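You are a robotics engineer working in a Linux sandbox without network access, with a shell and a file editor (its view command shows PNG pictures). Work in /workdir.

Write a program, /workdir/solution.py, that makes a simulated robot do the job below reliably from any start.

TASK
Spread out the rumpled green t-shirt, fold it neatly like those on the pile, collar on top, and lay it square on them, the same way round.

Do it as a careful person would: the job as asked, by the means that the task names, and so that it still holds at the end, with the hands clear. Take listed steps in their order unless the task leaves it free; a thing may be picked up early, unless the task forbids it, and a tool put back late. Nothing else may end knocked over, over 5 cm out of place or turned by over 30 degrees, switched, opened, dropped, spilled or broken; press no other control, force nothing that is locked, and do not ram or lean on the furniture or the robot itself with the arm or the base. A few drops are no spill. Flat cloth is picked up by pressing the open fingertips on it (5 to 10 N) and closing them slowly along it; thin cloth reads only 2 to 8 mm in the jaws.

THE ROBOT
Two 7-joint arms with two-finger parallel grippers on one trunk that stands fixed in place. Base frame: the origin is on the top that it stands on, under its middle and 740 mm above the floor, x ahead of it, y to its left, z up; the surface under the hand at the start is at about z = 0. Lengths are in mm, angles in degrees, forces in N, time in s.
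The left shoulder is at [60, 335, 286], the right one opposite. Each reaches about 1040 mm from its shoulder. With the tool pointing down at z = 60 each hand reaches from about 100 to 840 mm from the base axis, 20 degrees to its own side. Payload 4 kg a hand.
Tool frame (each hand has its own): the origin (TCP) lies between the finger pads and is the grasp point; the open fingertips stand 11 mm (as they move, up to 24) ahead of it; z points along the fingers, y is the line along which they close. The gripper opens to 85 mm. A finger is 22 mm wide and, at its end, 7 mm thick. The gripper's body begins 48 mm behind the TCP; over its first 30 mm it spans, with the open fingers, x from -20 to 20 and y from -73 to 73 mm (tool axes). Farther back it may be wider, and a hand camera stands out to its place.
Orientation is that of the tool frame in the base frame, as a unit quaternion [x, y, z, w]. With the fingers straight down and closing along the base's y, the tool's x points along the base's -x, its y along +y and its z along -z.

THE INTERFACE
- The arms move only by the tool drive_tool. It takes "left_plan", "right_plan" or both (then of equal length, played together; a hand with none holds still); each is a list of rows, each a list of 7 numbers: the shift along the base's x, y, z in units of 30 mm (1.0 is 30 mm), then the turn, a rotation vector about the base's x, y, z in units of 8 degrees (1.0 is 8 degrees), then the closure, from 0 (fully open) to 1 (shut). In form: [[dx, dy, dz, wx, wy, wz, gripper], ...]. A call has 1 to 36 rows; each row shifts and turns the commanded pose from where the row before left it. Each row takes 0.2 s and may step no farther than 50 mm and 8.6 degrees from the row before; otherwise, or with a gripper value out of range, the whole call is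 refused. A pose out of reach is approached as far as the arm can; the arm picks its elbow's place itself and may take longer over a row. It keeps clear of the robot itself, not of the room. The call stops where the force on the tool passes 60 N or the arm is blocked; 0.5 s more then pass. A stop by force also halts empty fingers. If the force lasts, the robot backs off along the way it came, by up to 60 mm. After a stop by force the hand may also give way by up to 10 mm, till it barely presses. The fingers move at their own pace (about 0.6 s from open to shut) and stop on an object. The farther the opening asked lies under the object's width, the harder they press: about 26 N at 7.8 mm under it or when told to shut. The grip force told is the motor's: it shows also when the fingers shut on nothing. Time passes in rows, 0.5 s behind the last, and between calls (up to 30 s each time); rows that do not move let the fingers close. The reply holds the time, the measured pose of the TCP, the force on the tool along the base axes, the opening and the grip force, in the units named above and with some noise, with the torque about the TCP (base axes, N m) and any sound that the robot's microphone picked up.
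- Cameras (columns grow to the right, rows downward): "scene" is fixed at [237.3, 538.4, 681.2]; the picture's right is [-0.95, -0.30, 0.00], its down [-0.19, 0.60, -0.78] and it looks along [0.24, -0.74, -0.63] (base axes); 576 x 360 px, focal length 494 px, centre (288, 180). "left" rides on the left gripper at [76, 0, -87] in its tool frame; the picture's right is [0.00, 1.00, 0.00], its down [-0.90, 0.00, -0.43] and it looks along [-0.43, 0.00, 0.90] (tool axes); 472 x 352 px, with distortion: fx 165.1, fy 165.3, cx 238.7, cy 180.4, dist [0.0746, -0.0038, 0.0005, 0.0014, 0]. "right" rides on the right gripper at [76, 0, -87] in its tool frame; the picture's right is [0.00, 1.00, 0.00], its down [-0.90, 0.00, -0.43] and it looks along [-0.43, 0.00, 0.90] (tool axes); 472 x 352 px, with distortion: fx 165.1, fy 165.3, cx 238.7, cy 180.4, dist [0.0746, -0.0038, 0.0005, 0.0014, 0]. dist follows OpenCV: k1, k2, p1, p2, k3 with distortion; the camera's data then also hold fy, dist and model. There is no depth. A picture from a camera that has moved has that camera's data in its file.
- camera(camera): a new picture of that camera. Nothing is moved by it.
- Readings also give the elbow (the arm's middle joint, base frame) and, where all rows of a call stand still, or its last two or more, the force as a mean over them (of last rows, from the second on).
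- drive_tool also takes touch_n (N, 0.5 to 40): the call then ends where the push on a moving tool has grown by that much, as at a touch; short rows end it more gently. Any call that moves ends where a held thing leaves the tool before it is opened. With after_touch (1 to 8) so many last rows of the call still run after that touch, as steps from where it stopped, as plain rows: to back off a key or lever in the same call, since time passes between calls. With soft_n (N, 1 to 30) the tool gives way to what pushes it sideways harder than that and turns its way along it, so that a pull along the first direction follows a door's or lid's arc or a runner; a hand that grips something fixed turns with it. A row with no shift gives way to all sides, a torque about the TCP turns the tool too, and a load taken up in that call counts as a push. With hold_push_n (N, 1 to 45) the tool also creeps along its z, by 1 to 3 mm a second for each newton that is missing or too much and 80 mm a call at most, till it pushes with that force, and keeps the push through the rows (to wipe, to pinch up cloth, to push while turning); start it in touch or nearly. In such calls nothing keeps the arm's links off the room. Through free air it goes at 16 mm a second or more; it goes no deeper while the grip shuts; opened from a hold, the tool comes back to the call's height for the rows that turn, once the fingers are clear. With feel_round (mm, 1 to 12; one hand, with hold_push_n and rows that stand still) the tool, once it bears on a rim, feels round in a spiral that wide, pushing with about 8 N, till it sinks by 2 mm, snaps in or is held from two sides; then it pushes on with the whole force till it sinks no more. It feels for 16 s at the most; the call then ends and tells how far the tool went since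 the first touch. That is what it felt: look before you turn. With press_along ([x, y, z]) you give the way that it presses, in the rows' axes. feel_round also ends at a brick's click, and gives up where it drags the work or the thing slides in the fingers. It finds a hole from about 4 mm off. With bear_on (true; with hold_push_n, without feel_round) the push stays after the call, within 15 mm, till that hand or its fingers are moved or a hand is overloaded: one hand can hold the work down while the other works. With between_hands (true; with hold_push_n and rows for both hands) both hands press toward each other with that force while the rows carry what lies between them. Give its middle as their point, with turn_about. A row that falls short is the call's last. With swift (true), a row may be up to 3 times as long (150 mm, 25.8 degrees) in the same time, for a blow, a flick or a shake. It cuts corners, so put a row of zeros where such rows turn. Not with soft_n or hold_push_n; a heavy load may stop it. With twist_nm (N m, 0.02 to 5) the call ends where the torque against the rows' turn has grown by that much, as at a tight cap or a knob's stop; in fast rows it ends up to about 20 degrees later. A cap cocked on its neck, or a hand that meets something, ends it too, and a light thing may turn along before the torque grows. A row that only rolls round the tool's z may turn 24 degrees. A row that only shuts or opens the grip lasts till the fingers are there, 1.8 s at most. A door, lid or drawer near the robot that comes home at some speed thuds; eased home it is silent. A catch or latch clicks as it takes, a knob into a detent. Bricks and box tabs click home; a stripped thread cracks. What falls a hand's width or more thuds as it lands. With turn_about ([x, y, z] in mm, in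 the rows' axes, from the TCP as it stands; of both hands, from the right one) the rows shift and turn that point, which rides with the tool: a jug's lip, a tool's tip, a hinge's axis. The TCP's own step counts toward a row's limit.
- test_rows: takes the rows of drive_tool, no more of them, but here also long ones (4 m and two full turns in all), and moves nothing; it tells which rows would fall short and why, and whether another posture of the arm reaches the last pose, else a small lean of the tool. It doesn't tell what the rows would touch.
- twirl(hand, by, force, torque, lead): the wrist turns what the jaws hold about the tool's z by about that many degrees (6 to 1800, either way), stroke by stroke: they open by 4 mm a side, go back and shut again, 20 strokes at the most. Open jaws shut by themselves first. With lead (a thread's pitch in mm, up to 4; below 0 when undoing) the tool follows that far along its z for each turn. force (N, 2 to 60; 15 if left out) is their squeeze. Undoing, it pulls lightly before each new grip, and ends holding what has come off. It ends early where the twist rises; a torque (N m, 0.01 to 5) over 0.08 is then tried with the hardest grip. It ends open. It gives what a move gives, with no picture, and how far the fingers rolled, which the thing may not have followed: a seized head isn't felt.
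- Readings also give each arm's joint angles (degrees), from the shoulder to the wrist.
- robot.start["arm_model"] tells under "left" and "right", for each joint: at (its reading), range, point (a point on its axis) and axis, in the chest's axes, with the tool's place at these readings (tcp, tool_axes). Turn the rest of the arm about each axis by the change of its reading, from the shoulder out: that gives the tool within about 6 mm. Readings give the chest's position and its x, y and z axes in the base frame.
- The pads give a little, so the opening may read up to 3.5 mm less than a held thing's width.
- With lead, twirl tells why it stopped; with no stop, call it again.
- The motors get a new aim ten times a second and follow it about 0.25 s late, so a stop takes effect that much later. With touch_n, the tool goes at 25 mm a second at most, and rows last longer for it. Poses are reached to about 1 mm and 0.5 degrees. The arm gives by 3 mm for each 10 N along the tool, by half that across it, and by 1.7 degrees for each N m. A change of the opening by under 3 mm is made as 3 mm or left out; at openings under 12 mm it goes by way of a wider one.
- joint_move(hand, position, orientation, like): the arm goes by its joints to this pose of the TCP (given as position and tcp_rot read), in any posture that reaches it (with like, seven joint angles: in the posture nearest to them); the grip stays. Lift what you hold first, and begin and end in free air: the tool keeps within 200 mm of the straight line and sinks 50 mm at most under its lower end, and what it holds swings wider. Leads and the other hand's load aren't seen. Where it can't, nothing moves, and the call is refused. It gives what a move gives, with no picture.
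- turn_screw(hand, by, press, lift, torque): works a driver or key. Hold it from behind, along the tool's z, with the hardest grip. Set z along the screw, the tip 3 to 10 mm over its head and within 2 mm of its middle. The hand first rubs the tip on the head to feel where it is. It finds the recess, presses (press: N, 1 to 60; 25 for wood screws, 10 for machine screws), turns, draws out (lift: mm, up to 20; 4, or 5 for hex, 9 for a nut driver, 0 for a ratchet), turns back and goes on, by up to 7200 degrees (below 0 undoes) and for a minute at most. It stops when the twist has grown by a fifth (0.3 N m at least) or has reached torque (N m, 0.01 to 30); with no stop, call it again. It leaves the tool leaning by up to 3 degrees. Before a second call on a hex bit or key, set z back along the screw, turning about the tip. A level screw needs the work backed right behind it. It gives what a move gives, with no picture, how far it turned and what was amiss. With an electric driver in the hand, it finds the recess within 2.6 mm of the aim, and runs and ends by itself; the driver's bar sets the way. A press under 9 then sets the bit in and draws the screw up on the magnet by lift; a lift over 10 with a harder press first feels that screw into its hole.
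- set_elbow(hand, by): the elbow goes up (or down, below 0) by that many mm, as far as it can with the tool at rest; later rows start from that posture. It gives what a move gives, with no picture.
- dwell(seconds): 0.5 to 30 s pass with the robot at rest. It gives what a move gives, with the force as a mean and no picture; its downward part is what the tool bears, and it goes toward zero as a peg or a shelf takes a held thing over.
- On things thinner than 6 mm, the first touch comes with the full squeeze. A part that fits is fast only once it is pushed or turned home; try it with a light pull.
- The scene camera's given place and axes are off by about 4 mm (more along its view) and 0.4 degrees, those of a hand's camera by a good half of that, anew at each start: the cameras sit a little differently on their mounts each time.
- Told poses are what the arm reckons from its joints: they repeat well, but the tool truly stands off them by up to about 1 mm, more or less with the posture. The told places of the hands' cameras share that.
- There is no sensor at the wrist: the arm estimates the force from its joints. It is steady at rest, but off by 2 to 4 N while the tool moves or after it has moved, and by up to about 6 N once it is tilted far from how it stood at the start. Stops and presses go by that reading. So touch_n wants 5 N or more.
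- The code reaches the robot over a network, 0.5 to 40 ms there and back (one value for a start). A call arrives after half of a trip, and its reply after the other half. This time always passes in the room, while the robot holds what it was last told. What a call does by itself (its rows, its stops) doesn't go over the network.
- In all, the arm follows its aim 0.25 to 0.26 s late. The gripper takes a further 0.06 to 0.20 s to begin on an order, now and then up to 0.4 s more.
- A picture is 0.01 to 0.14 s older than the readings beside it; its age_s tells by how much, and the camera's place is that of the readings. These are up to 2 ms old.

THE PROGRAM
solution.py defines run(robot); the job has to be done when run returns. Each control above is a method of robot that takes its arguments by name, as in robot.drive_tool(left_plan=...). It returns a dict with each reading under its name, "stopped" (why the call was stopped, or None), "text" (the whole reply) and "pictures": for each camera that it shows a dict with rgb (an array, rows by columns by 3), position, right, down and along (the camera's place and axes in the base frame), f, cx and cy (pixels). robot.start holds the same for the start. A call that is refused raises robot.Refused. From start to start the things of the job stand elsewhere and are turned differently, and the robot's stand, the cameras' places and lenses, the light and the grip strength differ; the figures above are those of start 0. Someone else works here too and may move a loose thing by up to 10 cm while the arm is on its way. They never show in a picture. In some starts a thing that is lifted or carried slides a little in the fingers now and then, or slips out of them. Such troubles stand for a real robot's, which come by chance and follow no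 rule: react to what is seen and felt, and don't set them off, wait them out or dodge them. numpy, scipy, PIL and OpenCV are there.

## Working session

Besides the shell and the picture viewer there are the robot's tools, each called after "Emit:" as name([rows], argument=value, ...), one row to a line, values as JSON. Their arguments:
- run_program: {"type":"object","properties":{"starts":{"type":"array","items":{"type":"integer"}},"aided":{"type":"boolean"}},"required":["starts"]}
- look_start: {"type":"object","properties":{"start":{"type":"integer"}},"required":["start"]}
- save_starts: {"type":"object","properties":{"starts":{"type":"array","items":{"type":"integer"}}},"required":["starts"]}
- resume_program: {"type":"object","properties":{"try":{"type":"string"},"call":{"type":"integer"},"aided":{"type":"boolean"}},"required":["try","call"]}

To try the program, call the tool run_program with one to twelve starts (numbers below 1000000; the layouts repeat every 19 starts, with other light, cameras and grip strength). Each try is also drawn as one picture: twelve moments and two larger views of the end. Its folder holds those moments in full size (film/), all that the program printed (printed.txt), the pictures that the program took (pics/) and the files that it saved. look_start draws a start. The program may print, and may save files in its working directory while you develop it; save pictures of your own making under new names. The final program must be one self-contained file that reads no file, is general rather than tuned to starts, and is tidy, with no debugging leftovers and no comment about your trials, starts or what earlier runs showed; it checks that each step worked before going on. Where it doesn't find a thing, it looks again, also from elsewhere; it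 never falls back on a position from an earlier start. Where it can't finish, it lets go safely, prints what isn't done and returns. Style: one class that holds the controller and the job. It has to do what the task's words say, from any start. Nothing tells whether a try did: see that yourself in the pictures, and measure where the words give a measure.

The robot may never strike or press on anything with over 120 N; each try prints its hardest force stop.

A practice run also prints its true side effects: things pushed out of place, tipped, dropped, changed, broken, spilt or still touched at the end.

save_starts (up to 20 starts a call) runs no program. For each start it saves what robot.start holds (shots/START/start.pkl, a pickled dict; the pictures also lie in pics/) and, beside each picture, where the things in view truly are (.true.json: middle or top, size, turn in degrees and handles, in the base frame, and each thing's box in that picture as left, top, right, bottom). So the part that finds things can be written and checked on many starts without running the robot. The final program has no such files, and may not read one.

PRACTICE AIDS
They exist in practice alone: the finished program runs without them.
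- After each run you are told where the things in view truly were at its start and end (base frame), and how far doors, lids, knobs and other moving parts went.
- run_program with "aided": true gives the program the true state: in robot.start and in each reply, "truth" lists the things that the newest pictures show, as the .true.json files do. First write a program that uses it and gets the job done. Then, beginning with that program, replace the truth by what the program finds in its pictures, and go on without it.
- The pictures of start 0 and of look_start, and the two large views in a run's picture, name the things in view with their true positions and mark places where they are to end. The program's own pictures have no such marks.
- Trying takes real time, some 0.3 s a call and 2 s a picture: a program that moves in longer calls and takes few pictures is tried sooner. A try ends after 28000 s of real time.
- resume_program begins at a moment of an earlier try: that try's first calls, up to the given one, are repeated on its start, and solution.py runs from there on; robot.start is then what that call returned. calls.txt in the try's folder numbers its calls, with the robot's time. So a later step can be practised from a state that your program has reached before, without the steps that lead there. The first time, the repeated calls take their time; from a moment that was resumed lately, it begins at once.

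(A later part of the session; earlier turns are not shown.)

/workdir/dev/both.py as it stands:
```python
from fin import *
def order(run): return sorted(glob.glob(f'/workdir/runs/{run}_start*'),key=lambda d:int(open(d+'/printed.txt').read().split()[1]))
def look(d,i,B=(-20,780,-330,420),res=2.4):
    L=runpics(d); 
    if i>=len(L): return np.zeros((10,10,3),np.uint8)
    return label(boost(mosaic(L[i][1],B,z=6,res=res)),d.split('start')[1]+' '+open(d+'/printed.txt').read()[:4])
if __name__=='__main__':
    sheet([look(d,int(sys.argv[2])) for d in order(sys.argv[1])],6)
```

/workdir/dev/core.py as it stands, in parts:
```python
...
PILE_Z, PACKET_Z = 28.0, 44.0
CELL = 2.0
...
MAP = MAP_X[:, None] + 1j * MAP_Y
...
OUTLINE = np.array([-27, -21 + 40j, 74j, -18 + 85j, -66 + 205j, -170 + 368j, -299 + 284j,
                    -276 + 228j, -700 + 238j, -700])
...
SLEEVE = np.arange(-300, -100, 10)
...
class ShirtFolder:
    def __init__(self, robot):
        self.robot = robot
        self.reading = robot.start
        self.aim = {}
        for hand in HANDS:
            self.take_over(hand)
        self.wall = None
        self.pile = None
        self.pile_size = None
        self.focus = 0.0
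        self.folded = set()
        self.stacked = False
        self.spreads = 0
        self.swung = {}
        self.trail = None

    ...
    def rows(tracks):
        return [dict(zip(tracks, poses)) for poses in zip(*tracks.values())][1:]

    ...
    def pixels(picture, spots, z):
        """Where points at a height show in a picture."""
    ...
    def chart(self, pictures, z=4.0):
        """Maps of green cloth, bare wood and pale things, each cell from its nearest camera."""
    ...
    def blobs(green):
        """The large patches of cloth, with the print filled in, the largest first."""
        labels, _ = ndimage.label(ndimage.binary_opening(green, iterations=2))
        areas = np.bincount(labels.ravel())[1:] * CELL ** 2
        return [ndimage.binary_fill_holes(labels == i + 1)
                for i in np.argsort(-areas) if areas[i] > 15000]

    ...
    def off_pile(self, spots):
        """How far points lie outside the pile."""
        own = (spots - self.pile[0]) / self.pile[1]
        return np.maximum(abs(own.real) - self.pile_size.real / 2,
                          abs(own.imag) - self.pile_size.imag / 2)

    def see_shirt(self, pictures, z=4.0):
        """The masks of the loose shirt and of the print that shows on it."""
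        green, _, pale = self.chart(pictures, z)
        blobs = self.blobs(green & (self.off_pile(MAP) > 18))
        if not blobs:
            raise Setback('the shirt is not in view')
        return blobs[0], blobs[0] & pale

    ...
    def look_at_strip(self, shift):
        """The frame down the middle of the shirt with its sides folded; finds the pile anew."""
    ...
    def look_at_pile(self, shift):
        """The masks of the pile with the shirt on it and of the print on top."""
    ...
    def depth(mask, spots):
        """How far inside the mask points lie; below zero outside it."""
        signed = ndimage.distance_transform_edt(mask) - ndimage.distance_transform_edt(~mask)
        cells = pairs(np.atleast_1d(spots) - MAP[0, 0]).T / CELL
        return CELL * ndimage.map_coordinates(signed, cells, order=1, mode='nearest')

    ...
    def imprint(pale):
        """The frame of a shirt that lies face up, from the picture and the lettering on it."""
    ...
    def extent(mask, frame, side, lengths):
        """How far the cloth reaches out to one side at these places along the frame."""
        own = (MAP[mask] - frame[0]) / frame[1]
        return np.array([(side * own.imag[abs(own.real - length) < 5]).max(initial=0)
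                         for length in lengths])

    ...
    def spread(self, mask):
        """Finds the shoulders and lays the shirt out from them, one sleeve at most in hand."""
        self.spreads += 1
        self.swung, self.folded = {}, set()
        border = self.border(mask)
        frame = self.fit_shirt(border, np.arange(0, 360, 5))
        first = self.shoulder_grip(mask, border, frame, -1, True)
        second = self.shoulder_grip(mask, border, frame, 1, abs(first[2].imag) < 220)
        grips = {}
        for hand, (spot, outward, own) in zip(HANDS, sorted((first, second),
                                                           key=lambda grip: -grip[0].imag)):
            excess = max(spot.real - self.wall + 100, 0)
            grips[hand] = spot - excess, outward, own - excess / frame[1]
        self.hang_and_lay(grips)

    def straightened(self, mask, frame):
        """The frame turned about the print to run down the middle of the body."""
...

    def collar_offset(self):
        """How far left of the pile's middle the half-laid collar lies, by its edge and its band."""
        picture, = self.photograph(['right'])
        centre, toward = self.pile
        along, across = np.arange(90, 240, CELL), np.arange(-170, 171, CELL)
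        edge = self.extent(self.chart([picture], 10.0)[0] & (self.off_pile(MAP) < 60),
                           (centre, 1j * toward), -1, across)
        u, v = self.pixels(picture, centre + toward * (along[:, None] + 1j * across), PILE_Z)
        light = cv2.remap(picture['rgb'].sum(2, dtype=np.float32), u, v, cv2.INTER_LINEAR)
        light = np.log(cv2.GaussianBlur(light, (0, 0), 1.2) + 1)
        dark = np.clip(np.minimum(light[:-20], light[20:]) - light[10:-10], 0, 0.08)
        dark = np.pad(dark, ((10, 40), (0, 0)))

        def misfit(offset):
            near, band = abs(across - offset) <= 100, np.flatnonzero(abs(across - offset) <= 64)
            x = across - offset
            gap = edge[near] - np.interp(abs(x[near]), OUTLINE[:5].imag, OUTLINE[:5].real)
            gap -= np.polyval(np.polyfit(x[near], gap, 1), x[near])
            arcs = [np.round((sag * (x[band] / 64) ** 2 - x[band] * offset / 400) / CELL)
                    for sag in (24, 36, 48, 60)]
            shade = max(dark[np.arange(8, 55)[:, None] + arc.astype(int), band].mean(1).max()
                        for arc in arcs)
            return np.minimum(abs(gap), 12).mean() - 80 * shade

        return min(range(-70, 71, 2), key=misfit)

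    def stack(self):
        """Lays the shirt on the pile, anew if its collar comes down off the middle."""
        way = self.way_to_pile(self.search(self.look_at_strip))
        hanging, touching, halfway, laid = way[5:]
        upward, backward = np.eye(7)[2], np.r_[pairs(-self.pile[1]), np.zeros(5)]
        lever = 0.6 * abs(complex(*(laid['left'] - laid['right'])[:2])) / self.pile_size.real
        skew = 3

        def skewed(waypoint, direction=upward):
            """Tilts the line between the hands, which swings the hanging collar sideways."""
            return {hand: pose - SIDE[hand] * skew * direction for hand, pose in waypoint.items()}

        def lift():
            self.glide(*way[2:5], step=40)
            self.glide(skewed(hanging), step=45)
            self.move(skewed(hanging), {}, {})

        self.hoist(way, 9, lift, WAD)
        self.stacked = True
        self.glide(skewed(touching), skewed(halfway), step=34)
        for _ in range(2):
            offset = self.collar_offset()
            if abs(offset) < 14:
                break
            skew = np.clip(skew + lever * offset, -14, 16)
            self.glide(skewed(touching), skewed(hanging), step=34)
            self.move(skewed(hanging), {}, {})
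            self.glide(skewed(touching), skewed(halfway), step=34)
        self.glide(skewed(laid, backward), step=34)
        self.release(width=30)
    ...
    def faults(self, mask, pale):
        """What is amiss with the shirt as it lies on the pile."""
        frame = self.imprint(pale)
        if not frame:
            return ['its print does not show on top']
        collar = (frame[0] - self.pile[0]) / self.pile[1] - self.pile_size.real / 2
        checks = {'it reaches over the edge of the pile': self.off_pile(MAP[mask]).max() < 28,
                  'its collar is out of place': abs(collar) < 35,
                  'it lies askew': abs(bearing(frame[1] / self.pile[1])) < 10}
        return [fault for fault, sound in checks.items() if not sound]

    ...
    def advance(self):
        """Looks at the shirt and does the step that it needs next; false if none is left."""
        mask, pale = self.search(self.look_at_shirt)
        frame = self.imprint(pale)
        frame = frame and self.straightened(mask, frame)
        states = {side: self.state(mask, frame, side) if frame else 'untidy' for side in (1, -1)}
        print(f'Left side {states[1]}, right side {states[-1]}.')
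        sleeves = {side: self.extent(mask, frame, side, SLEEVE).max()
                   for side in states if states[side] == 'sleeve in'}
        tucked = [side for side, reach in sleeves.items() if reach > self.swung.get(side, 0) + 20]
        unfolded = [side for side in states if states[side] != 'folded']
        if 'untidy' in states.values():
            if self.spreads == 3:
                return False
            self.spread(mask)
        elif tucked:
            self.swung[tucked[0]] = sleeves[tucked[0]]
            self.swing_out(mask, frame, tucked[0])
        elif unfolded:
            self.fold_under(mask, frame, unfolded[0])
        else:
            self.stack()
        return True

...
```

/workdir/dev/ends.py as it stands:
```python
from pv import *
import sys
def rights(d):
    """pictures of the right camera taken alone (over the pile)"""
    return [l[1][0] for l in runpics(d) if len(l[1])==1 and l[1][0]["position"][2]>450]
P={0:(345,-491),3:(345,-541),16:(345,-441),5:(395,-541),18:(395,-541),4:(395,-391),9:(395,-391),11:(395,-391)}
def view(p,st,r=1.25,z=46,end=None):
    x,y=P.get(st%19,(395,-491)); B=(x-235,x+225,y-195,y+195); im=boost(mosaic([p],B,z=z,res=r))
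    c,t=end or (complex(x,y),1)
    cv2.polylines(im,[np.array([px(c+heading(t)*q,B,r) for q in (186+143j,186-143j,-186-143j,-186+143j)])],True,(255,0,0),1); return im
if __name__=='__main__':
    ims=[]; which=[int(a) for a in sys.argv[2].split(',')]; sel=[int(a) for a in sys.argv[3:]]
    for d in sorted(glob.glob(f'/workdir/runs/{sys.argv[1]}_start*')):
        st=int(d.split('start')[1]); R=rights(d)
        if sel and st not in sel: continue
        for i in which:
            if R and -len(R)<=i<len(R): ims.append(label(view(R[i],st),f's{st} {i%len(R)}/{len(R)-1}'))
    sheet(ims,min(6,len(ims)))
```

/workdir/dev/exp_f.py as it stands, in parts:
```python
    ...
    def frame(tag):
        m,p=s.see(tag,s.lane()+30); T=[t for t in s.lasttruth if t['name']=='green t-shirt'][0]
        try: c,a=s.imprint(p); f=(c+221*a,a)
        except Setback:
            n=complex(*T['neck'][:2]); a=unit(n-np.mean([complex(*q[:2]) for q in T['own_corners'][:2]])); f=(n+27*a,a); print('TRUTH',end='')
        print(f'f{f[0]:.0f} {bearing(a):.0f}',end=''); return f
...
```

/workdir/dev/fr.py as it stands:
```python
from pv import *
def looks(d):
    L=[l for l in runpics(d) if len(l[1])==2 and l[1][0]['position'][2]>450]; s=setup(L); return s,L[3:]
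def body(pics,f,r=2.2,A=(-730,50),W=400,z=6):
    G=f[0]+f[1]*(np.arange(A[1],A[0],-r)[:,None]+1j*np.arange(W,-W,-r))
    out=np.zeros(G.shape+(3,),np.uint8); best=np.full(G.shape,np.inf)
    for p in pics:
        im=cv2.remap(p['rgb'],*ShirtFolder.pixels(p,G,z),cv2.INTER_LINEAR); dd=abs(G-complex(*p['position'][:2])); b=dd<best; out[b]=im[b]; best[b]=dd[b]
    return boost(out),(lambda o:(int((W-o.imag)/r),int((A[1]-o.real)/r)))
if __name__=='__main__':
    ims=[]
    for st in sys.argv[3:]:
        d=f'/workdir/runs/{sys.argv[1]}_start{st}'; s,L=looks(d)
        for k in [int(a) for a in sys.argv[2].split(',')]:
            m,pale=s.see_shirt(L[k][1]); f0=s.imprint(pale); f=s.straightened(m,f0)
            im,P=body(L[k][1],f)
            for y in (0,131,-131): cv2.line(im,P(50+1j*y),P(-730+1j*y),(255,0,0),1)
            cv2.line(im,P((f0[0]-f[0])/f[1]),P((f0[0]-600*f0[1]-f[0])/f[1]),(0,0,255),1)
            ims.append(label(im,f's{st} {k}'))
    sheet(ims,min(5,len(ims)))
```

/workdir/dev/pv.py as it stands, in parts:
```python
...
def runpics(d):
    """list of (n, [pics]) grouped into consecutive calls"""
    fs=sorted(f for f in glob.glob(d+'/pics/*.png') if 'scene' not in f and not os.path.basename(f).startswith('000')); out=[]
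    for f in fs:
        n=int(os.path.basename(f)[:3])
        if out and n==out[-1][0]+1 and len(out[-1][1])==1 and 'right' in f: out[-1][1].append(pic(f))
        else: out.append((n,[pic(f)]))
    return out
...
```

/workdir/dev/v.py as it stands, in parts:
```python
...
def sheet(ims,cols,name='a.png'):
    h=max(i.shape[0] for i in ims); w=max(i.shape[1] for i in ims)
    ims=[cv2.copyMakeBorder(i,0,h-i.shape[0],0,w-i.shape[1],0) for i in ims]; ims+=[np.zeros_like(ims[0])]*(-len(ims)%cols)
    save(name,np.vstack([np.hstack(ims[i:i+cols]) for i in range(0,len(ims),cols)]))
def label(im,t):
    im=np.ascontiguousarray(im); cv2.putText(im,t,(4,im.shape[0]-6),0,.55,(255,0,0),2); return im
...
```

View /workdir/dev/a.png

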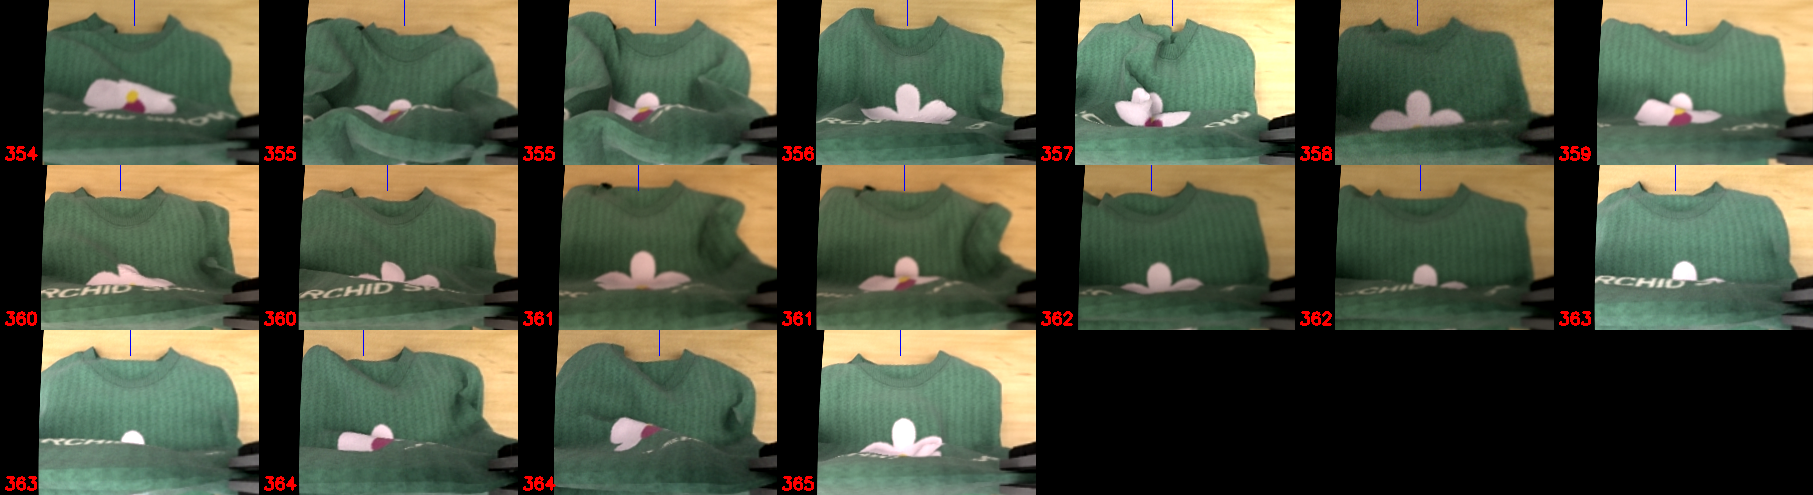

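```bash
cd /workdir/dev; python fr.py 062 0,1,2,3,4 355; cat pv.py
```

```text
import sys; sys.path.insert(0,'/workdir/dev')
from core import *
import glob, pickle, json, time, os
from v import sheet, label, ortho, mosaic, grid
class Fake:
    start=pickle.load(open('/workdir/shots/0/start.pkl','rb'))
def pic(f):
    j=json.load(open(f[:-4]+'.json')); p={k:(np.array(v) if isinstance(v,list) else v) for k,v in j.items()}
    p['rgb']=cv2.imread(f)[...,::-1].copy(); return p
def px(z,B,res): return (int(round((B[3]-z.imag)/res)),int(round((B[1]-z.real)/res)))
def dots(im,pts,B,res,col,r=1):
    for z in np.atleast_1d(pts): cv2.circle(im,px(z,B,res),r,col,-1)
def runpics(d):
    """list of (n, [pics]) grouped into consecutive calls"""
    fs=sorted(f for f in glob.glob(d+'/pics/*.png') if 'scene' not in f and not os.path.basename(f).startswith('000')); out=[]
    for f in fs:
        n=int(os.path.basename(f)[:3])
        if out and n==out[-1][0]+1 and len(out[-1][1])==1 and 'right' in f: out[-1][1].append(pic(f))
        else: out.append((n,[pic(f)]))
    return out
def boost(im): return np.clip((im.astype(float)-20)*1.45,0,255).astype(np.uint8)
def show(run,sel,starts=None,B=(-20,780,-400,500),res=2.8,cols=6,z=5,draw=None):
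    ims=[]
    for d in sorted(glob.glob(f'/workdir/runs/{run}_start*'),key=lambda d:int(d.split('start')[1])):
        st=int(d.split('start')[1])
        if starts and st not in starts: continue
        L=runpics(d)
        for i in sel:
            if -len(L)<=i<len(L):
                im=grid(boost(mosaic(L[i][1],B,z=z,res=res)),*B,res,200)
                if draw: draw(im,d,L,i,B,res)
                ims.append(label(im,f's{st} #{i}'))
    sheet(ims,cols)
def setup(L):
    s=ShirtFolder(Fake); it=iter(L); s.survey=lambda *a: list(next(it)[1]); s.look_round(0); return s
def tru(st):
    return [t for t in json.load(open(f'/workdir/shots/{st%19}/pics/000_scene.true.json'))['things'] if 'neck' in t][0]
```

View /workdir/dev/a.png

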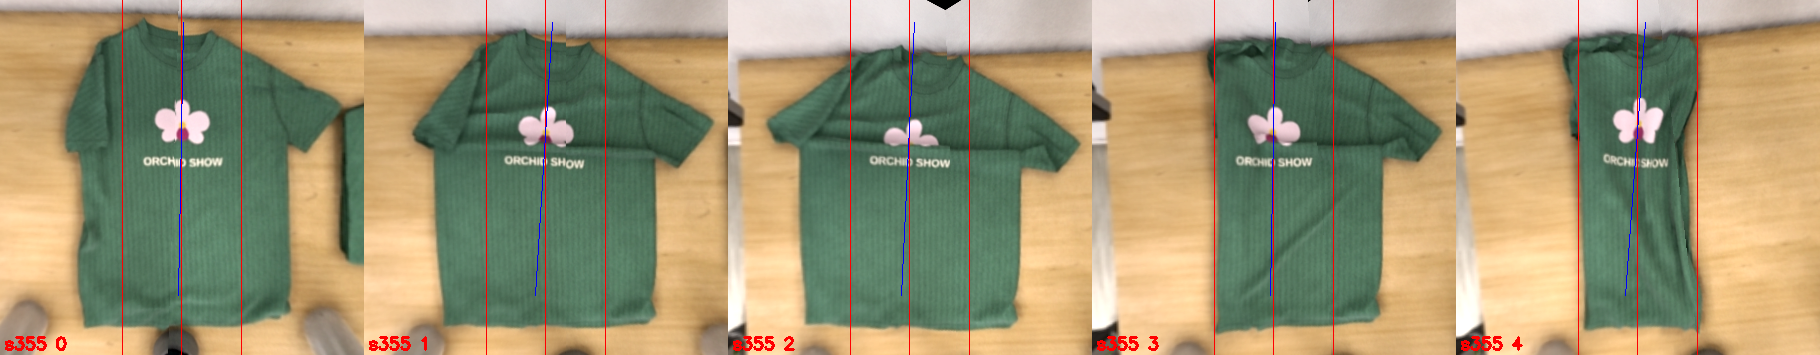

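```bash
cd /workdir/dev; cat sl.py; cat > sl2.py <<'E'
from fr import *
ims=[]; rows=[]
for run in sys.argv[1].split(','):
  for d in sorted(glob.glob(f'/workdir/runs/{run}_start*')):
    try:
        s,L=looks(d); out=[]
        for k in (0,1):
            m,pale=s.see_shirt(L[k][1]); f=s.straightened(m,s.imprint(pale))
            e=s.extent(m,f,1,SLEEVE); b=s.extent(m,f,1,np.arange(-400,-330,20)).mean()
            im,P=body(L[k][1],f,r=2.2,A=(-420,30),W=390); im=np.ascontiguousarray(im[:,:200])
            out.append((e.max(),b,f,pale.sum()*4,im))
    except Exception as ex: print(d[-3:],ex); continue
    rows.append((out[0][0],d[-3:],out))
rows.sort(key=lambda r:r[0])
for e,st,o in rows: print(f'{st}:{e:.0f}/{o[0][1]:.0f}>{o[1][0]:.0f} m{abs(o[1][2][0]-o[0][2][0]):.0f} p{o[1][3]/o[0][3]:.2f}',end=' | ')
a,b=int(sys.argv[2]),int(sys.argv[3])
for k0 in range(a,b,9):
  for k in (0,1):
    for e,st,o in rows[k0:k0+9]: ims.append(label(o[k][4],f'{st} {o[k][0]:.0f}'))
sheet(ims,9)
E
python sl2.py 049,055,056,060,062 0 18
```

```text
from pv import *
def crop(pics,f,side=1,r=2.6,A=(-380,20),Lt=(60,400)):
    G=f[0]+f[1]*(np.arange(A[1],A[0],-r)[:,None]+1j*side*np.arange(Lt[1],Lt[0],-r))
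    p=pics[0 if side>0 else 1]; return boost(cv2.remap(p['rgb'],*ShirtFolder.pixels(p,G,8),cv2.INTER_LINEAR))
def after_lay(d,k=0):
    L=[l for l in runpics(d) if len(l[1])==2]; s=setup(L)
    i=(3 if int(d.split('/')[-1][:3])>=49 else 2)+k
    m,pale=s.see_shirt(L[i][1]); f=s.straightened(m,s.imprint(pale)); return s,L[i][1],m,f
if __name__=='__main__':
    out=[]
    for r in sys.argv[2:]:
        for d in glob.glob(f'/workdir/runs/{r}_start*'):
            st=int(d.split('start')[1])
            try: s,p,m,f=after_lay(d,int(sys.argv[1]))
            except Exception as e: continue
            e=s.extent(m,f,1,np.arange(-300,-100,10)).max()
            out.append((st%19,st,label(crop(p,f),f'L{st%19} {st} {e:.0f}')))
    sheet([o[2] for o in sorted(out,key=lambda o:o[:2])],12)
315:233/217>348 m3 p1.01 | 304:237/192>365 m1 p1.01 | 316:241/221>258 m87 p0.79 | 297:245/207>303 m64 p0.93 | 345:247/227>311 m14 p1.01 | 314:248/217>318 m15 p0.97 | 365:254/231>326 m2 p1.00 | 318:254/228>338 m2 p1.01 | 355:256/218>289 m70 p0.91 | 327:260/218>266 m73 p0.98 | 311:263/190>355 m3 p1.02 | 302:264/194>349 m4 p1.02 | 308:265/204>341 m3 p1.02 | 307:265/193>351 m6 p0.98 | 306:266/206>344 m1 p1.01 | 323:267/196>365 m3 p1.03 | 313:271/204>344 m15 p0.99 | 294:272/224>332 m0 p0.99 | 301:274/184>366 m0 p1.01 | 352:275/208>357 m5 p1.02 | 299:275/203>348 m18 p0.99 | 309:278/204>348 m13 p1.01 | 357:278/211>349 m5 p1.02 | 317:279/206>354 m7 p1.02 | 342:280/223>317 m41 p0.95 | 363:281/208>360 m1 p1.01 | 305:282/214>338 m10 p0.96 | 328:282/228>301 m69 p0.84 | 359:282/225>307 m25 p0.97 | 346:284/193>366 m1 p1.02 | 300:285/194>358 m5 p0.98 | 361:285/194>363 m4 p1.02 | 312:286/209>360 m4 p1.02 | 321:288/238>307 m64 p0.83 | 295:289/210>328 m0 p1.01 | 298:290/219>360 m3 p1.03 | 358:291/204>361 m0 p1.00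 | 319:293/222>338 m2 p1.00 | 310:294/201>354 m2 p0.99 | 364:295/207>355 m0 p1.00 | 303:296/208>343 m29 p1.02 | 351:297/225>358 m1 p1.01 | 349:297/213>359 m2 p1.01 | 362:301/212>363 m1 p0.99 | 325:302/206>358 m0 p1.00 | 344:303/193>368 m0 p0.99 | 356:304/205>363 m4 p1.04 | 322:305/219>361 m1 p1.00 | 296:309/221>358 m0 p1.00 | 348:310/215>128 m30 p0.97 | 354:313/206>129 m36 p1.00 | 324:314/207>135 m20 p0.99 | 347:315/215>124 m23 p0.95 | 343:315/215>124 m39 p0.98 | 353:316/215>119 m35 p0.96 | 350:318/212>127 m30 p1.01 | 329:322/223>123 m38 p0.94 | 320:323/231>125 m29 p0.99 | 360:325/205>130 m29 p1.02 | 326:346/237>125 m33 p0.96 | 
```

View /workdir/dev/a.png

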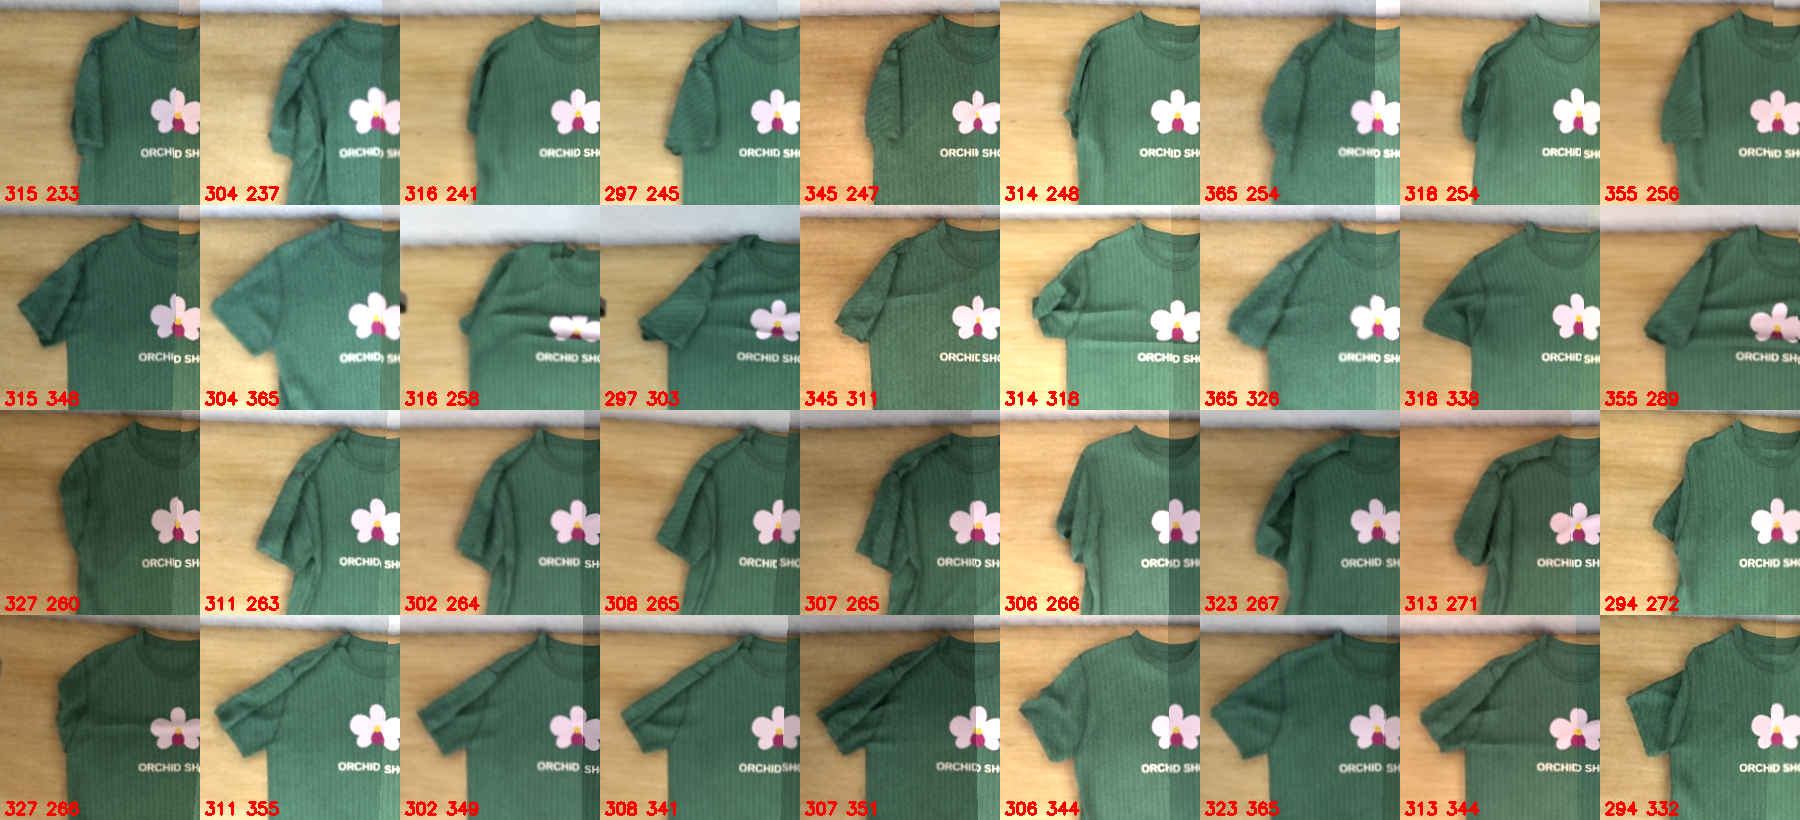

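```bash
cd /workdir/dev; cat > dr.py <<'E'
from fr import *
import ends
ims=[[],[],[]]
for st in sys.argv[1:]:
    d=sorted(glob.glob(f'/workdir/runs/0[456]?_start{st}'))[0]; s,L=looks(d); print(d[-12:],len(L),open(d+'/printed.txt').read().count('sleeve in'))
    for row,k in ((0,1),(1,-2)):
        m,pale=s.see_shirt(L[k][1]); f=s.straightened(m,s.imprint(pale))
        im,P=body(L[k][1],f,r=2.6,W=340); ims[row].append(label(im,f'{st} {k}'))
    e=ends.view(ends.rights(d)[-1],int(st),r=1.53); ims[2].append(cv2.resize(e,im.shape[1::-1]))
sheet(sum(ims,[]),len(ims[0]))
E
python dr.py 297 327 328 321 342 359 303
```

```text
049_start297 6 2
056_start327 5 0
056_start328 5 0
056_start321 5 0
060_start342 5 1
062_start359 6 3
049_start303 5 1
```

View /workdir/dev/a.png

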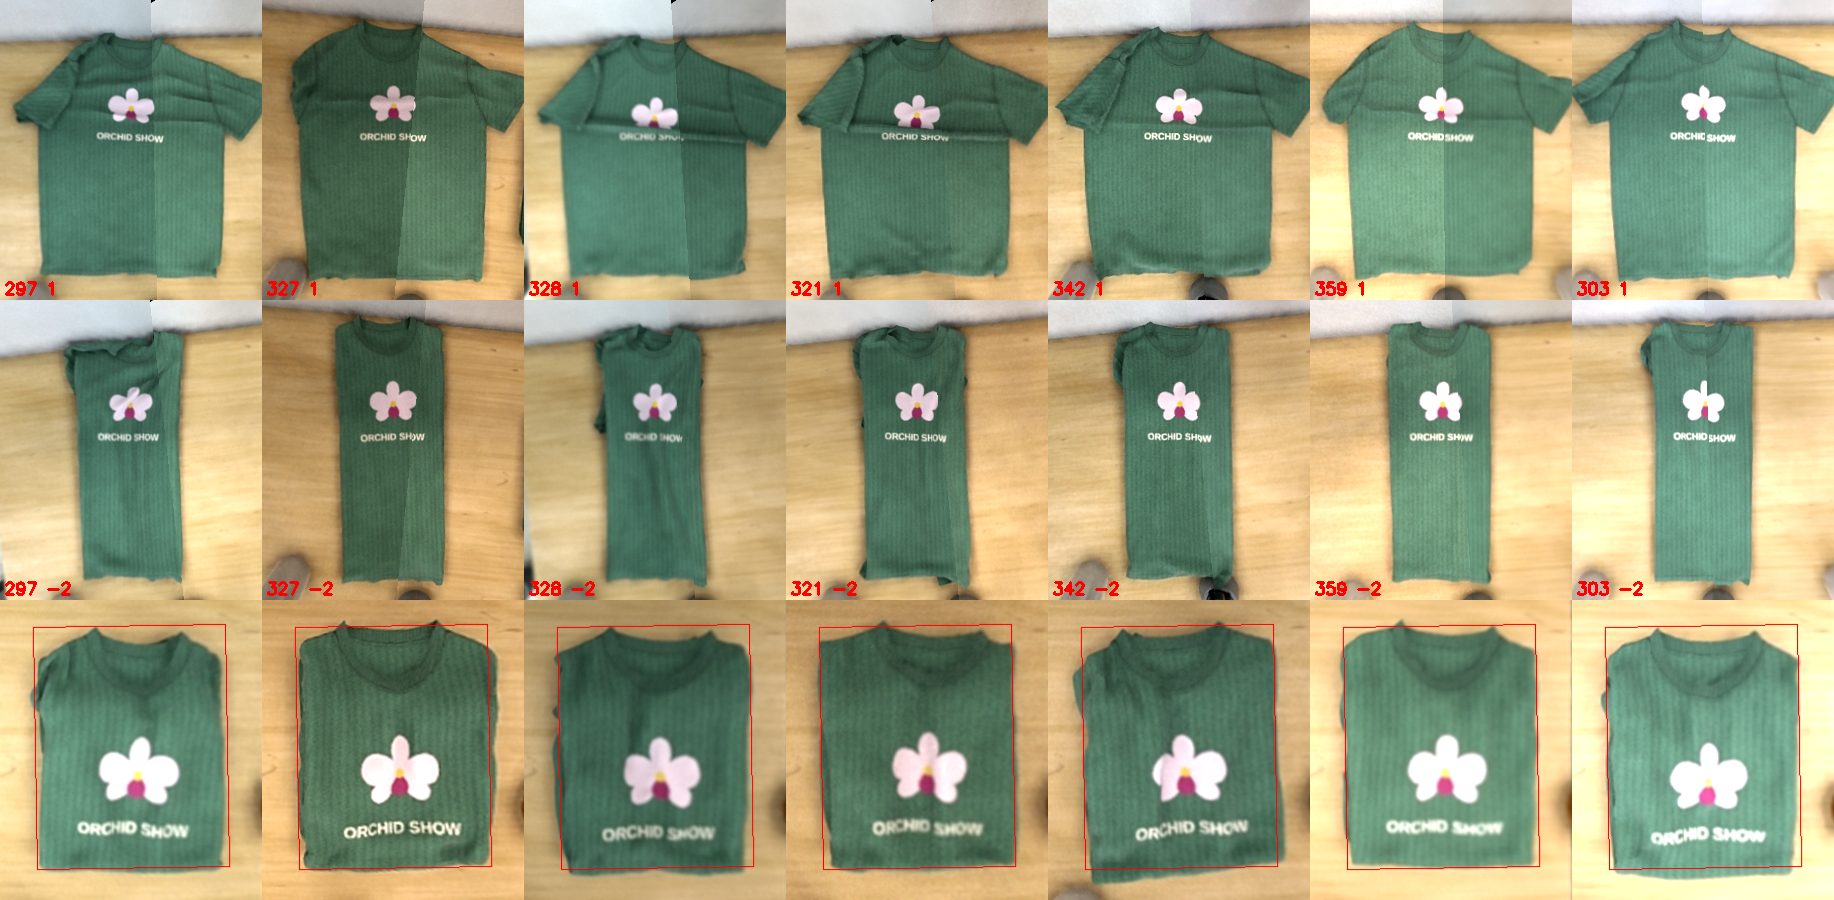

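```bash
cd /workdir/dev; python me.py 062; python me.py 060; ls ../runs/062_start358 ../runs/062_start358/film; cat hm.py
```

```text
           far  near nearm  Lmax  Rmax  Lmid  Rmid    Lf    Rf     W   Len
     354    10    -6    -3     3    10    -1    -2    -9    -1   298   379
     355    -7    -9    -2    -5    14   -14     7   -17   -15   296   363
     356     7     4     8    12     5     3    -5    -7   -14   303   387
     357     4     4     6     8    -3     4   -10    -9   -15   291   382
     358    -2    13    16     4     2    -2    -8   -14   -11   292   386
     359     8    -6    -4     7     2    -4    -4    -6   -13   296   376
     360     2    -4    -1    -5    12   -10     3   -13    -6   293   373
     361     3     2     4     8    11     3    -2    -8   -15   305   379
     362     6    -7    -2     3    10    -4     3   -13    -6   299   377
     363    18    -7    -2     2    11    -2     5   -10    -5   300   388
     364     7    13    16    10    14     3     0     2   -13   310   395
     365    -1     1     3     5     9     1    -3   -13    -6   301   375
median       5    -1     1     5    10    -1    -2   -10   -12   299   379
           far  near nearm  Lmax  Rmax  Lmid  Rmid    Lf    Rf     W   Len
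     342     3     5    16    13    12    -3    -3    -9     5   312   391
     343     6    -4    -2    11     1     5    -5    -3   -17   298   376
     344    13   -10    -5    -2    13   -14     3   -17    -5   298   380
     345     9     3     5    15     0     7    -9     2   -20   301   386
     346    18    -4    -1     9    11    -2     4   -13    -2   306   389
     347     4    -1     2     4    10    -4     2   -12   -13   300   378
     348    12    -4    -3     7    11    -3    -1   -11    -4   303   381
     349     9   -11    -9     7    10    -2    -3   -12   -11   302   372
     350    -8     4     6     1    11    -5     3   -14     0   298   370
     351    -5    14    28     2     5    -2    -9   -15    -4   292   395
     352    11   -10    -8     8     7     3    -5    -7   -16   300   376
     353   -11    14    17     3    11    -4     1   -13   -14   300   378
median       8    -2     1     7    10    -2    -2   -12    -8   300   379
../runs/062_start358:
calls.txt
film
film.png
pics
printed.txt
solution.py

../runs/062_start358/film:
00_0s.png
01_12s.png
02_26s.png
03_49s.png
04_63s.png
05_76s.png
06_92s.png
07_109s.png
08_121s.png
09_145s.png
10_161s.png
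11_177s.png
from me import *
def height(pics,c,res=2.,zs=np.arange(-4,104,2.)):
    X=np.arange(215,-215,-res)[:,None]+1j*np.arange(185,-185,-res); G=c+X; cost=[]
    gray=[]
    for p in pics:
        g=np.log(p['rgb'].astype(np.float32).mean(2)+5); g=cv2.GaussianBlur(g,(0,0),.7)-cv2.GaussianBlur(g,(0,0),5)
        free=np.ones(g.shape,np.uint8); cv2.fillPoly(free,[FINGERS],0); gray.append((g,free))
    B=lambda a: cv2.GaussianBlur(a,(0,0),3.2)
    for z in zs:
        W=[]
        for p,(g,free) in zip(pics,gray):
            u,v=ShirtFolder.pixels(p,G,z); W.append((cv2.remap(g,u,v,cv2.INTER_LINEAR),cv2.remap(free,u,v,cv2.INTER_NEAREST).astype(np.float32)))
        num=0; den=1e-3
        for (a,ma),(b,mb) in itertools.combinations(W,2):
            m=ma*mb; num=num+m*B(a*b*m)/np.sqrt(B(a*a*m)*B(b*b*m)+1e-9); den=den+m
        cost.append(1-num/den)
    C=np.array(cost); S=0
    for ax,fl in ((1,0),(1,1),(2,0),(2,1)):
        A=np.moveaxis(C,ax,0)[::-1 if fl else 1].copy()
        for i in range(1,len(A)):
            q=A[i-1]; m=q.min(0); n=np.minimum(np.r_[q[1:],q[-1:]],np.r_[q[:1],q[:-1]])
            A[i]+=np.minimum(np.minimum(q,n+.12),m+2.5)-m
        S=S+np.moveaxis(A[::-1 if fl else 1],0,ax)
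    return cv2.GaussianBlur(ndimage.median_filter(zs[S.argmin(0)],5),(0,0),1.2)
def paint(h,name):
    im=cv2.applyColorMap(np.clip((h-30)/60*255,0,255).astype(np.uint8),cv2.COLORMAP_TURBO)[...,::-1]
    im=cv2.resize(im,None,fx=1.7,fy=1.7); return label(im.copy(),name)
if __name__=='__main__':
    d=glob.glob(f'/workdir/runs/{sys.argv[1]}_start*')[0]; st=int(d.split('start')[1]); c=complex(*P.get(st%19,(395,-491))); L=[l[-1] for n,l in runpics(d)]; ims=[]
    from two import view
    for i in range(0,len(L),4):
        h=height(L[i:i+4],c); ims+=[label(view(d,L[i],z=44),str(i)),paint(h,'30..90')]
        print(h[70,15:-15:8].astype(int)); print(h[10:-10:10,92].astype(int))
    sheet(ims,min(len(ims),6))
```

View /workdir/runs/062_start358/film.png

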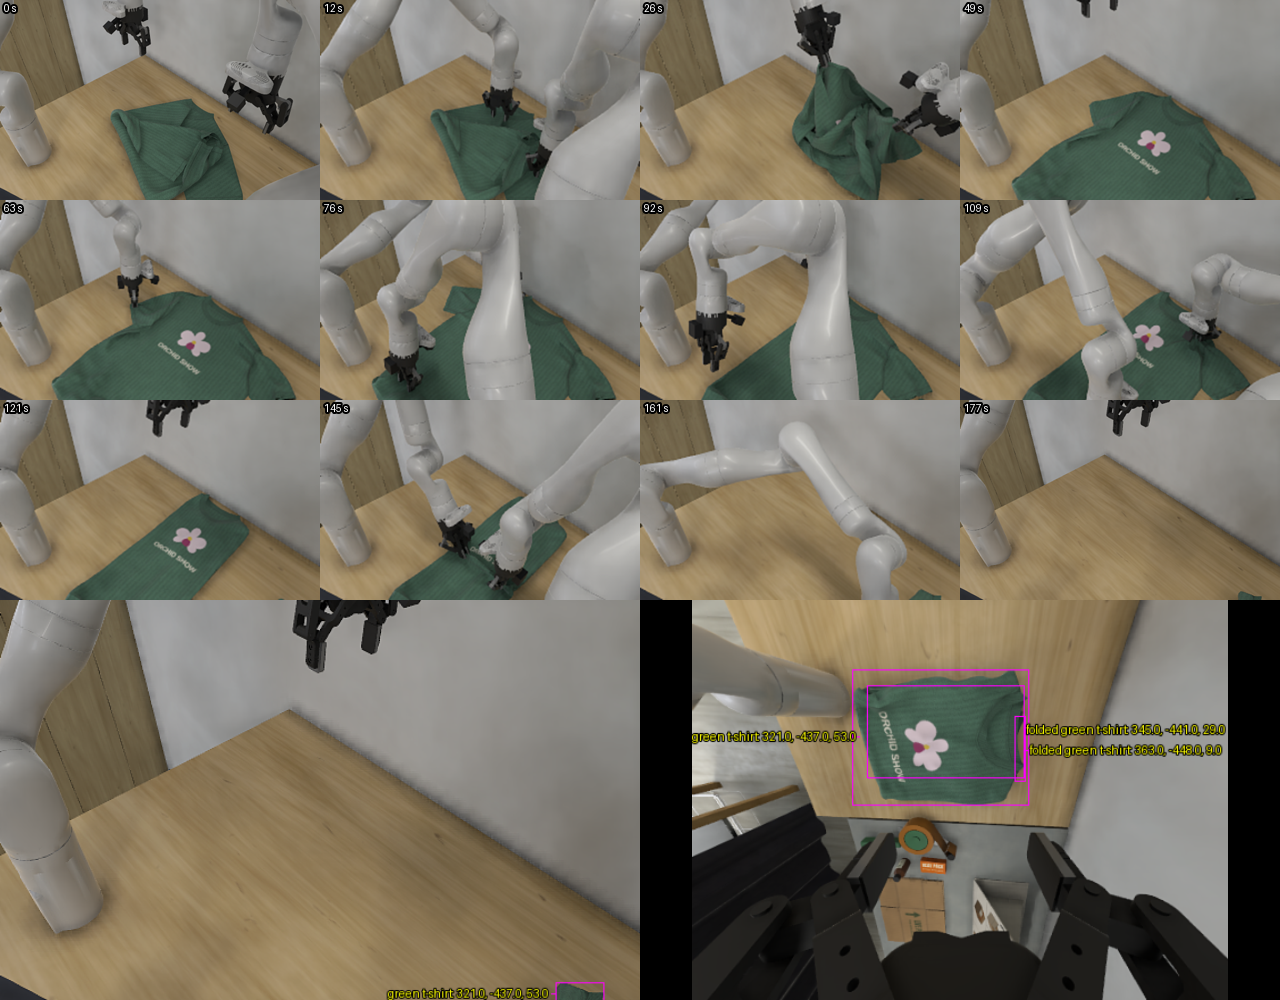

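```bash
cd /workdir/dev; cat > cf.py <<'E'
from fr import *
import ends
def finder(self,picture,ze,zb,lo=90):
        centre, toward = self.pile
        along, across = np.arange(lo, lo+150, CELL), np.arange(-170, 171, CELL)
        edge = self.extent(self.chart([picture], ze)[0] & (self.off_pile(MAP) < 60),
                           (centre, 1j * toward), -1, across)
        u, v = self.pixels(picture, centre + toward * (along[:, None] + 1j * across), zb)
        light = cv2.remap(picture['rgb'].sum(2, dtype=np.float32), u, v, cv2.INTER_LINEAR)
        light = np.log(cv2.GaussianBlur(light, (0, 0), 1.2) + 1)
        dark = np.clip(np.minimum(light[:-20], light[20:]) - light[10:-10], 0, 0.08)
        dark = np.pad(dark, ((10, 40), (0, 0)))
        def misfit(offset):
            near, band = abs(across - offset) <= 100, np.flatnonzero(abs(across - offset) <= 64)
            x = across - offset
            gap = edge[near] - np.interp(abs(x[near]), OUTLINE[:5].imag, OUTLINE[:5].real)
            gap -= np.polyval(np.polyfit(x[near], gap, 1), x[near])
            arcs = [np.round((sag * (x[band] / 64) ** 2 - x[band] * offset / 400) / CELL)
                    for sag in (24, 36, 48, 60)]
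            shade = max(dark[np.arange(8, 55)[:, None] + arc.astype(int), band].mean(1).max()
                        for arc in arcs)
            return np.minimum(abs(gap), 12).mean() - 80 * shade
        o=min(range(-70, 71, 2), key=misfit)
        return o, np.median(edge[abs(across-o)<30]), np.median(edge[abs(across-o-105)<10])-np.median(edge[abs(across-o+105)<10])
if __name__=='__main__':
  for run in sys.argv[1].split(','):
    for d in sorted(glob.glob(f'/workdir/runs/{run}_start*')):
      try:
        s,L=looks(d); s.look_from=lambda *a: L[-1][1]; s.look_at_strip(0)
        H=[l[1][0] for l in runpics(d) if len(l[1])==1 and l[1][0]['position'][2]<450]; R=ends.rights(d)
        print(d[-3:],int(d[-3:])%19,'half',[finder(s,p,10.,PILE_Z)[0] for p in H[:-1]],'%d y%.0f t%.0f'%finder(s,H[-1],10.,PILE_Z),' laid %d y%.0f t%.0f'%finder(s,R[0],44.,48.,60),' end %d y%.0f'%finder(s,R[-1],44.,48.,60)[:2])
      except Exception as e: print(d[-3:],e)
E
python cf.py 057,060,062
```

```text
330 list index out of range
331 list index out of range
332 list index out of range
333 list index out of range
334 list index out of range
335 list index out of range
336 list index out of range
337 list index out of range
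338 list index out of range
339 list index out of range
340 list index out of range
341 list index out of range
342 0 half [-20] -14 y203 t15  laid 12 y172 t-14  end 8 y171
343 1 half [12] 2 y200 t7  laid 8 y183 t7  end 10 y181
344 2 half [18] -2 y203 t28  laid 4 y182 t8  end 4 y182
345 3 half [22] 10 y214 t11  laid 0 y183 t4  end 2 y183
346 4 half [12] 0 y212 t26  laid 4 y188 t-4  end 4 y187
347 5 half [36] 14 y209 t-8  laid 10 y174 t-0  end 10 y174
348 6 half [] -4 y206 t19  laid 8 y180 t-10  end 8 y180
349 7 half [] 10 y202 t1  laid 2 y175 t15  end 2 y175
350 8 half [] 0 y200 t29  laid -2 y166 t15  end -2 y166
351 9 half [] 42 y202 t-31  laid 58 y171 t-36  end 12 y167
352 10 half [] 10 y205 t5  laid 6 y187 t9  end 2 y184
353 11 half [46] 40 y200 t-23  laid 20 y165 t-1  end 18 y164
354 12 half [] -8 y201 t17  laid -18 y182 t17  end -18 y180
355 13 half [-28] -14 y201 t31  laid -6 y161 t-8  end -4 y161
356 14 half [] -2 y210 t34  laid 14 y176 t-1  end 14 y176
357 15 half [] -12 y215 t18  laid 0 y175 t12  end 0 y175
358 16 half [] 12 y205 t9  laid 28 y170 t-9  end 26 y168
359 17 half [] -6 y200 t13  laid -14 y174 t22  end -16 y174
360 18 half [16] 2 y198 t16  laid 6 y171 t-5  end 8 y171
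361 0 half [16] 4 y212 t16  laid 6 y175 t4  end 6 y176
362 1 half [24] 6 y201 t8  laid -8 y178 t14  end -6 y178
363 2 half [14] -2 y206 t7  laid -12 y190 t10  end -10 y188
364 3 half [42] -20 y206 t32  laid 12 y183 t-10  end 12 y183
365 4 half [] 10 y199 t-8  laid 0 y164 t11  end 0 y163
```

```bash
cd /workdir/dev; python - <<'E'
s=open('core.py').read()
def rep(a,b):
    global s
    assert s.count(a)==1,a
    s=s.replace(a,b)
rep("        self.swung = {}\n","        self.swung = set()\n")
rep("self.swung, self.folded = {}, set()","self.swung, self.folded = set(), set()")
rep("""        sleeves = {side: self.extent(mask, frame, side, SLEEVE).max()
                   for side in states if states[side] == 'sleeve in'}
        tucked = [side for side, reach in sleeves.items() if reach > self.swung.get(side, 0) + 20]
""","""        # A sleeve that resists one swing is tied to the body, which a second would crumple.
        tucked = [side for side in states if states[side] == 'sleeve in' and side not in self.swung]
""")
rep("            self.swung[tucked[0]] = sleeves[tucked[0]]\n","            self.swung.add(tucked[0])\n")
rep('''    def collar_offset(self):
        """How far left of the pile's middle the half-laid collar lies, by its edge and its band."""''','''    def collar_offset(self, z):
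        """How far left of the pile's middle the collar lies, by its edge at a height and its band."""''')
rep("np.arange(90, 240, CELL)","np.arange(70, 240, CELL)")
rep("self.chart([picture], 10.0)[0] & (self.off_pile(MAP) < 60)","self.chart([picture], z)[0] & (self.off_pile(MAP) < 60)")
rep("""        u, v = self.pixels(picture, centre + toward * (along[:, None] + 1j * across), PILE_Z)
""","""        u, v = self.pixels(picture, centre + toward * (along[:, None] + 1j * across),
                           max(z, PILE_Z))
""")
rep("np.arange(8, 55)[:, None]","np.arange(8, 65)[:, None]")
rep("offset = self.collar_offset()","offset = self.collar_offset(10.0)")
rep("        skew = 3\n","        skew = 4\n")
rep("""        collar = (frame[0] - self.pile[0]) / self.pile[1] - self.pile_size.real / 2
""","")
rep("'its collar is out of place': abs(collar) < 35,","'its collar is off the middle': abs(self.collar_offset(PACKET_Z)) < 25,")
rep("""How far left of the pile's middle the collar lies, by its edge at a height and its band.""","""How far left of the pile's middle the collar lies, by its band and its edge at z.""")
open('core.py','w').write(s)
E
cat > cf2.py <<'E'
from fr import *
import ends
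for run in sys.argv[1].split(','):
    for d in sorted(glob.glob(f'/workdir/runs/{run}_start*')):
        s,L=looks(d); s.look_from=lambda *a: L[-1][1]; s.look_at_strip(0)
        H=[l[1][0] for l in runpics(d) if len(l[1])==1 and l[1][0]['position'][2]<450]; R=ends.rights(d); o=[]
        for p,z in [(p,10.) for p in H]+[(R[-1],44.)]:
            s.photograph=lambda h:[p]; o.append(s.collar_offset(z))
        s.move=lambda *a:None
        print(d[-3:],o[:-1],o[-1],s.faults(*s.look_at_pile(0)) or '',end=' | ')
E
python cf2.py 060,062; awk 'length>100' core.py; python mock.py core.py 062_start356 | tail -8
```

```text
342 [-20, -14] 8  | 343 [12, 2] 10  | 344 [18, -2] 4  | 345 [22, 10] 2  | 346 [12, 0] 4  | 347 [36, 14] 10  | 348 [-4] 8  | 349 [10] 2  | 350 [0] -2  | 351 [42] 10 ['it reaches over the edge of the pile', 'it lies askew'] | 352 [10] 2  | 353 [46, 40] 18  | 354 [-8] -18  | 355 [-28, -14] -4  | 356 [-2] 14  | 357 [-12] 0  | 358 [12] 26 ['its collar is off the middle'] | 359 [-6] -16  | 360 [16, 2] 8  | 361 [16, 4] 6  | 362 [24, 6] -4  | 363 [14, -2] -8  | 364 [46, -20] 10  | 365 [10] 0  | Left side untidy, right side untidy.
Left side sleeve in, right side open.
Left side open, right side open.
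Left side folded, right side open.
Left side folded, right side folded.
The shirt lies folded on the pile.
  t 116 calls 68
```

```bash
cd /workdir/dev; cat > pa.py <<'E'
from fr import *
import ends
for run in sys.argv[1].split(','):
    for d in sorted(glob.glob(f'/workdir/runs/{run}_start*')):
        s,L=looks(d); s.look_from=lambda *a: L[-1][1]; f=s.look_at_strip(0)
        g,_,pale=s.chart(L[-1][1],PILE_Z); m=[m for m in s.blobs(g) if s.depth(m,s.pile[0])[0]>0][0]; a0=(m&pale).sum()*4
        a1=s.see_shirt(L[-1][1],10.)[1].sum()*4; a2=s.see_shirt(L[0][1])[1].sum()*4
        R=ends.rights(d); s.move=lambda *a:None; s.photograph=lambda h:[R[-1]]; m,p=s.look_at_pile(0)
        print(d[-3:],a0,f'{a2/a0:.2f} {a1/a0:.2f} {p.sum()*4/a0:.2f}',end=' | ')
E
python pa.py 049,060,062
```

```text
294 10168 0.93 0.94 0.73 | 295 9968 0.93 0.92 0.95 | 296 10048 0.92 0.94 0.99 | 297 10032 0.97 0.81 0.98 | 298 9920 0.92 1.00 0.99 | 299 10236 0.95 0.99 1.00 | 300 10240 1.02 1.03 1.01 | 301 9732 0.96 0.95 0.96 | 302 9336 1.02 1.08 1.00 | 303 10336 0.88 0.98 0.88 | 304 10160 1.05 1.04 1.06 | 305 9416 0.97 1.10 1.00 | 342 10024 0.95 0.93 0.95 | 343 9948 0.95 1.08 1.03 | 344 9292 1.05 1.09 1.02 | 345 9884 0.90 0.99 0.95 | 346 10028 0.96 1.03 0.90 | 347 9848 1.00 1.05 0.94 | 348 10404 0.95 0.99 0.92 | 349 9500 0.99 1.07 1.06 | 350 9564 0.98 1.08 1.02 | 351 9980 0.94 0.98 0.93 | 352 9944 0.98 1.00 1.07 | 353 10152 0.93 0.97 0.99 | 354 9752 1.00 0.98 1.11 | 355 9864 1.02 0.88 0.71 | 356 9752 0.92 1.02 0.93 | 357 10164 0.90 0.98 0.86 | 358 9568 1.01 1.04 1.05 | 359 10444 0.90 0.97 0.91 | 360 9748 0.94 0.97 0.95 | 361 10236 0.90 0.97 0.99 | 362 9860 1.00 0.99 0.95 | 363 10132 1.00 1.02 0.98 | 364 9948 0.93 1.01 0.96 | 365 10072 0.96 1.06 0.92 | 
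```

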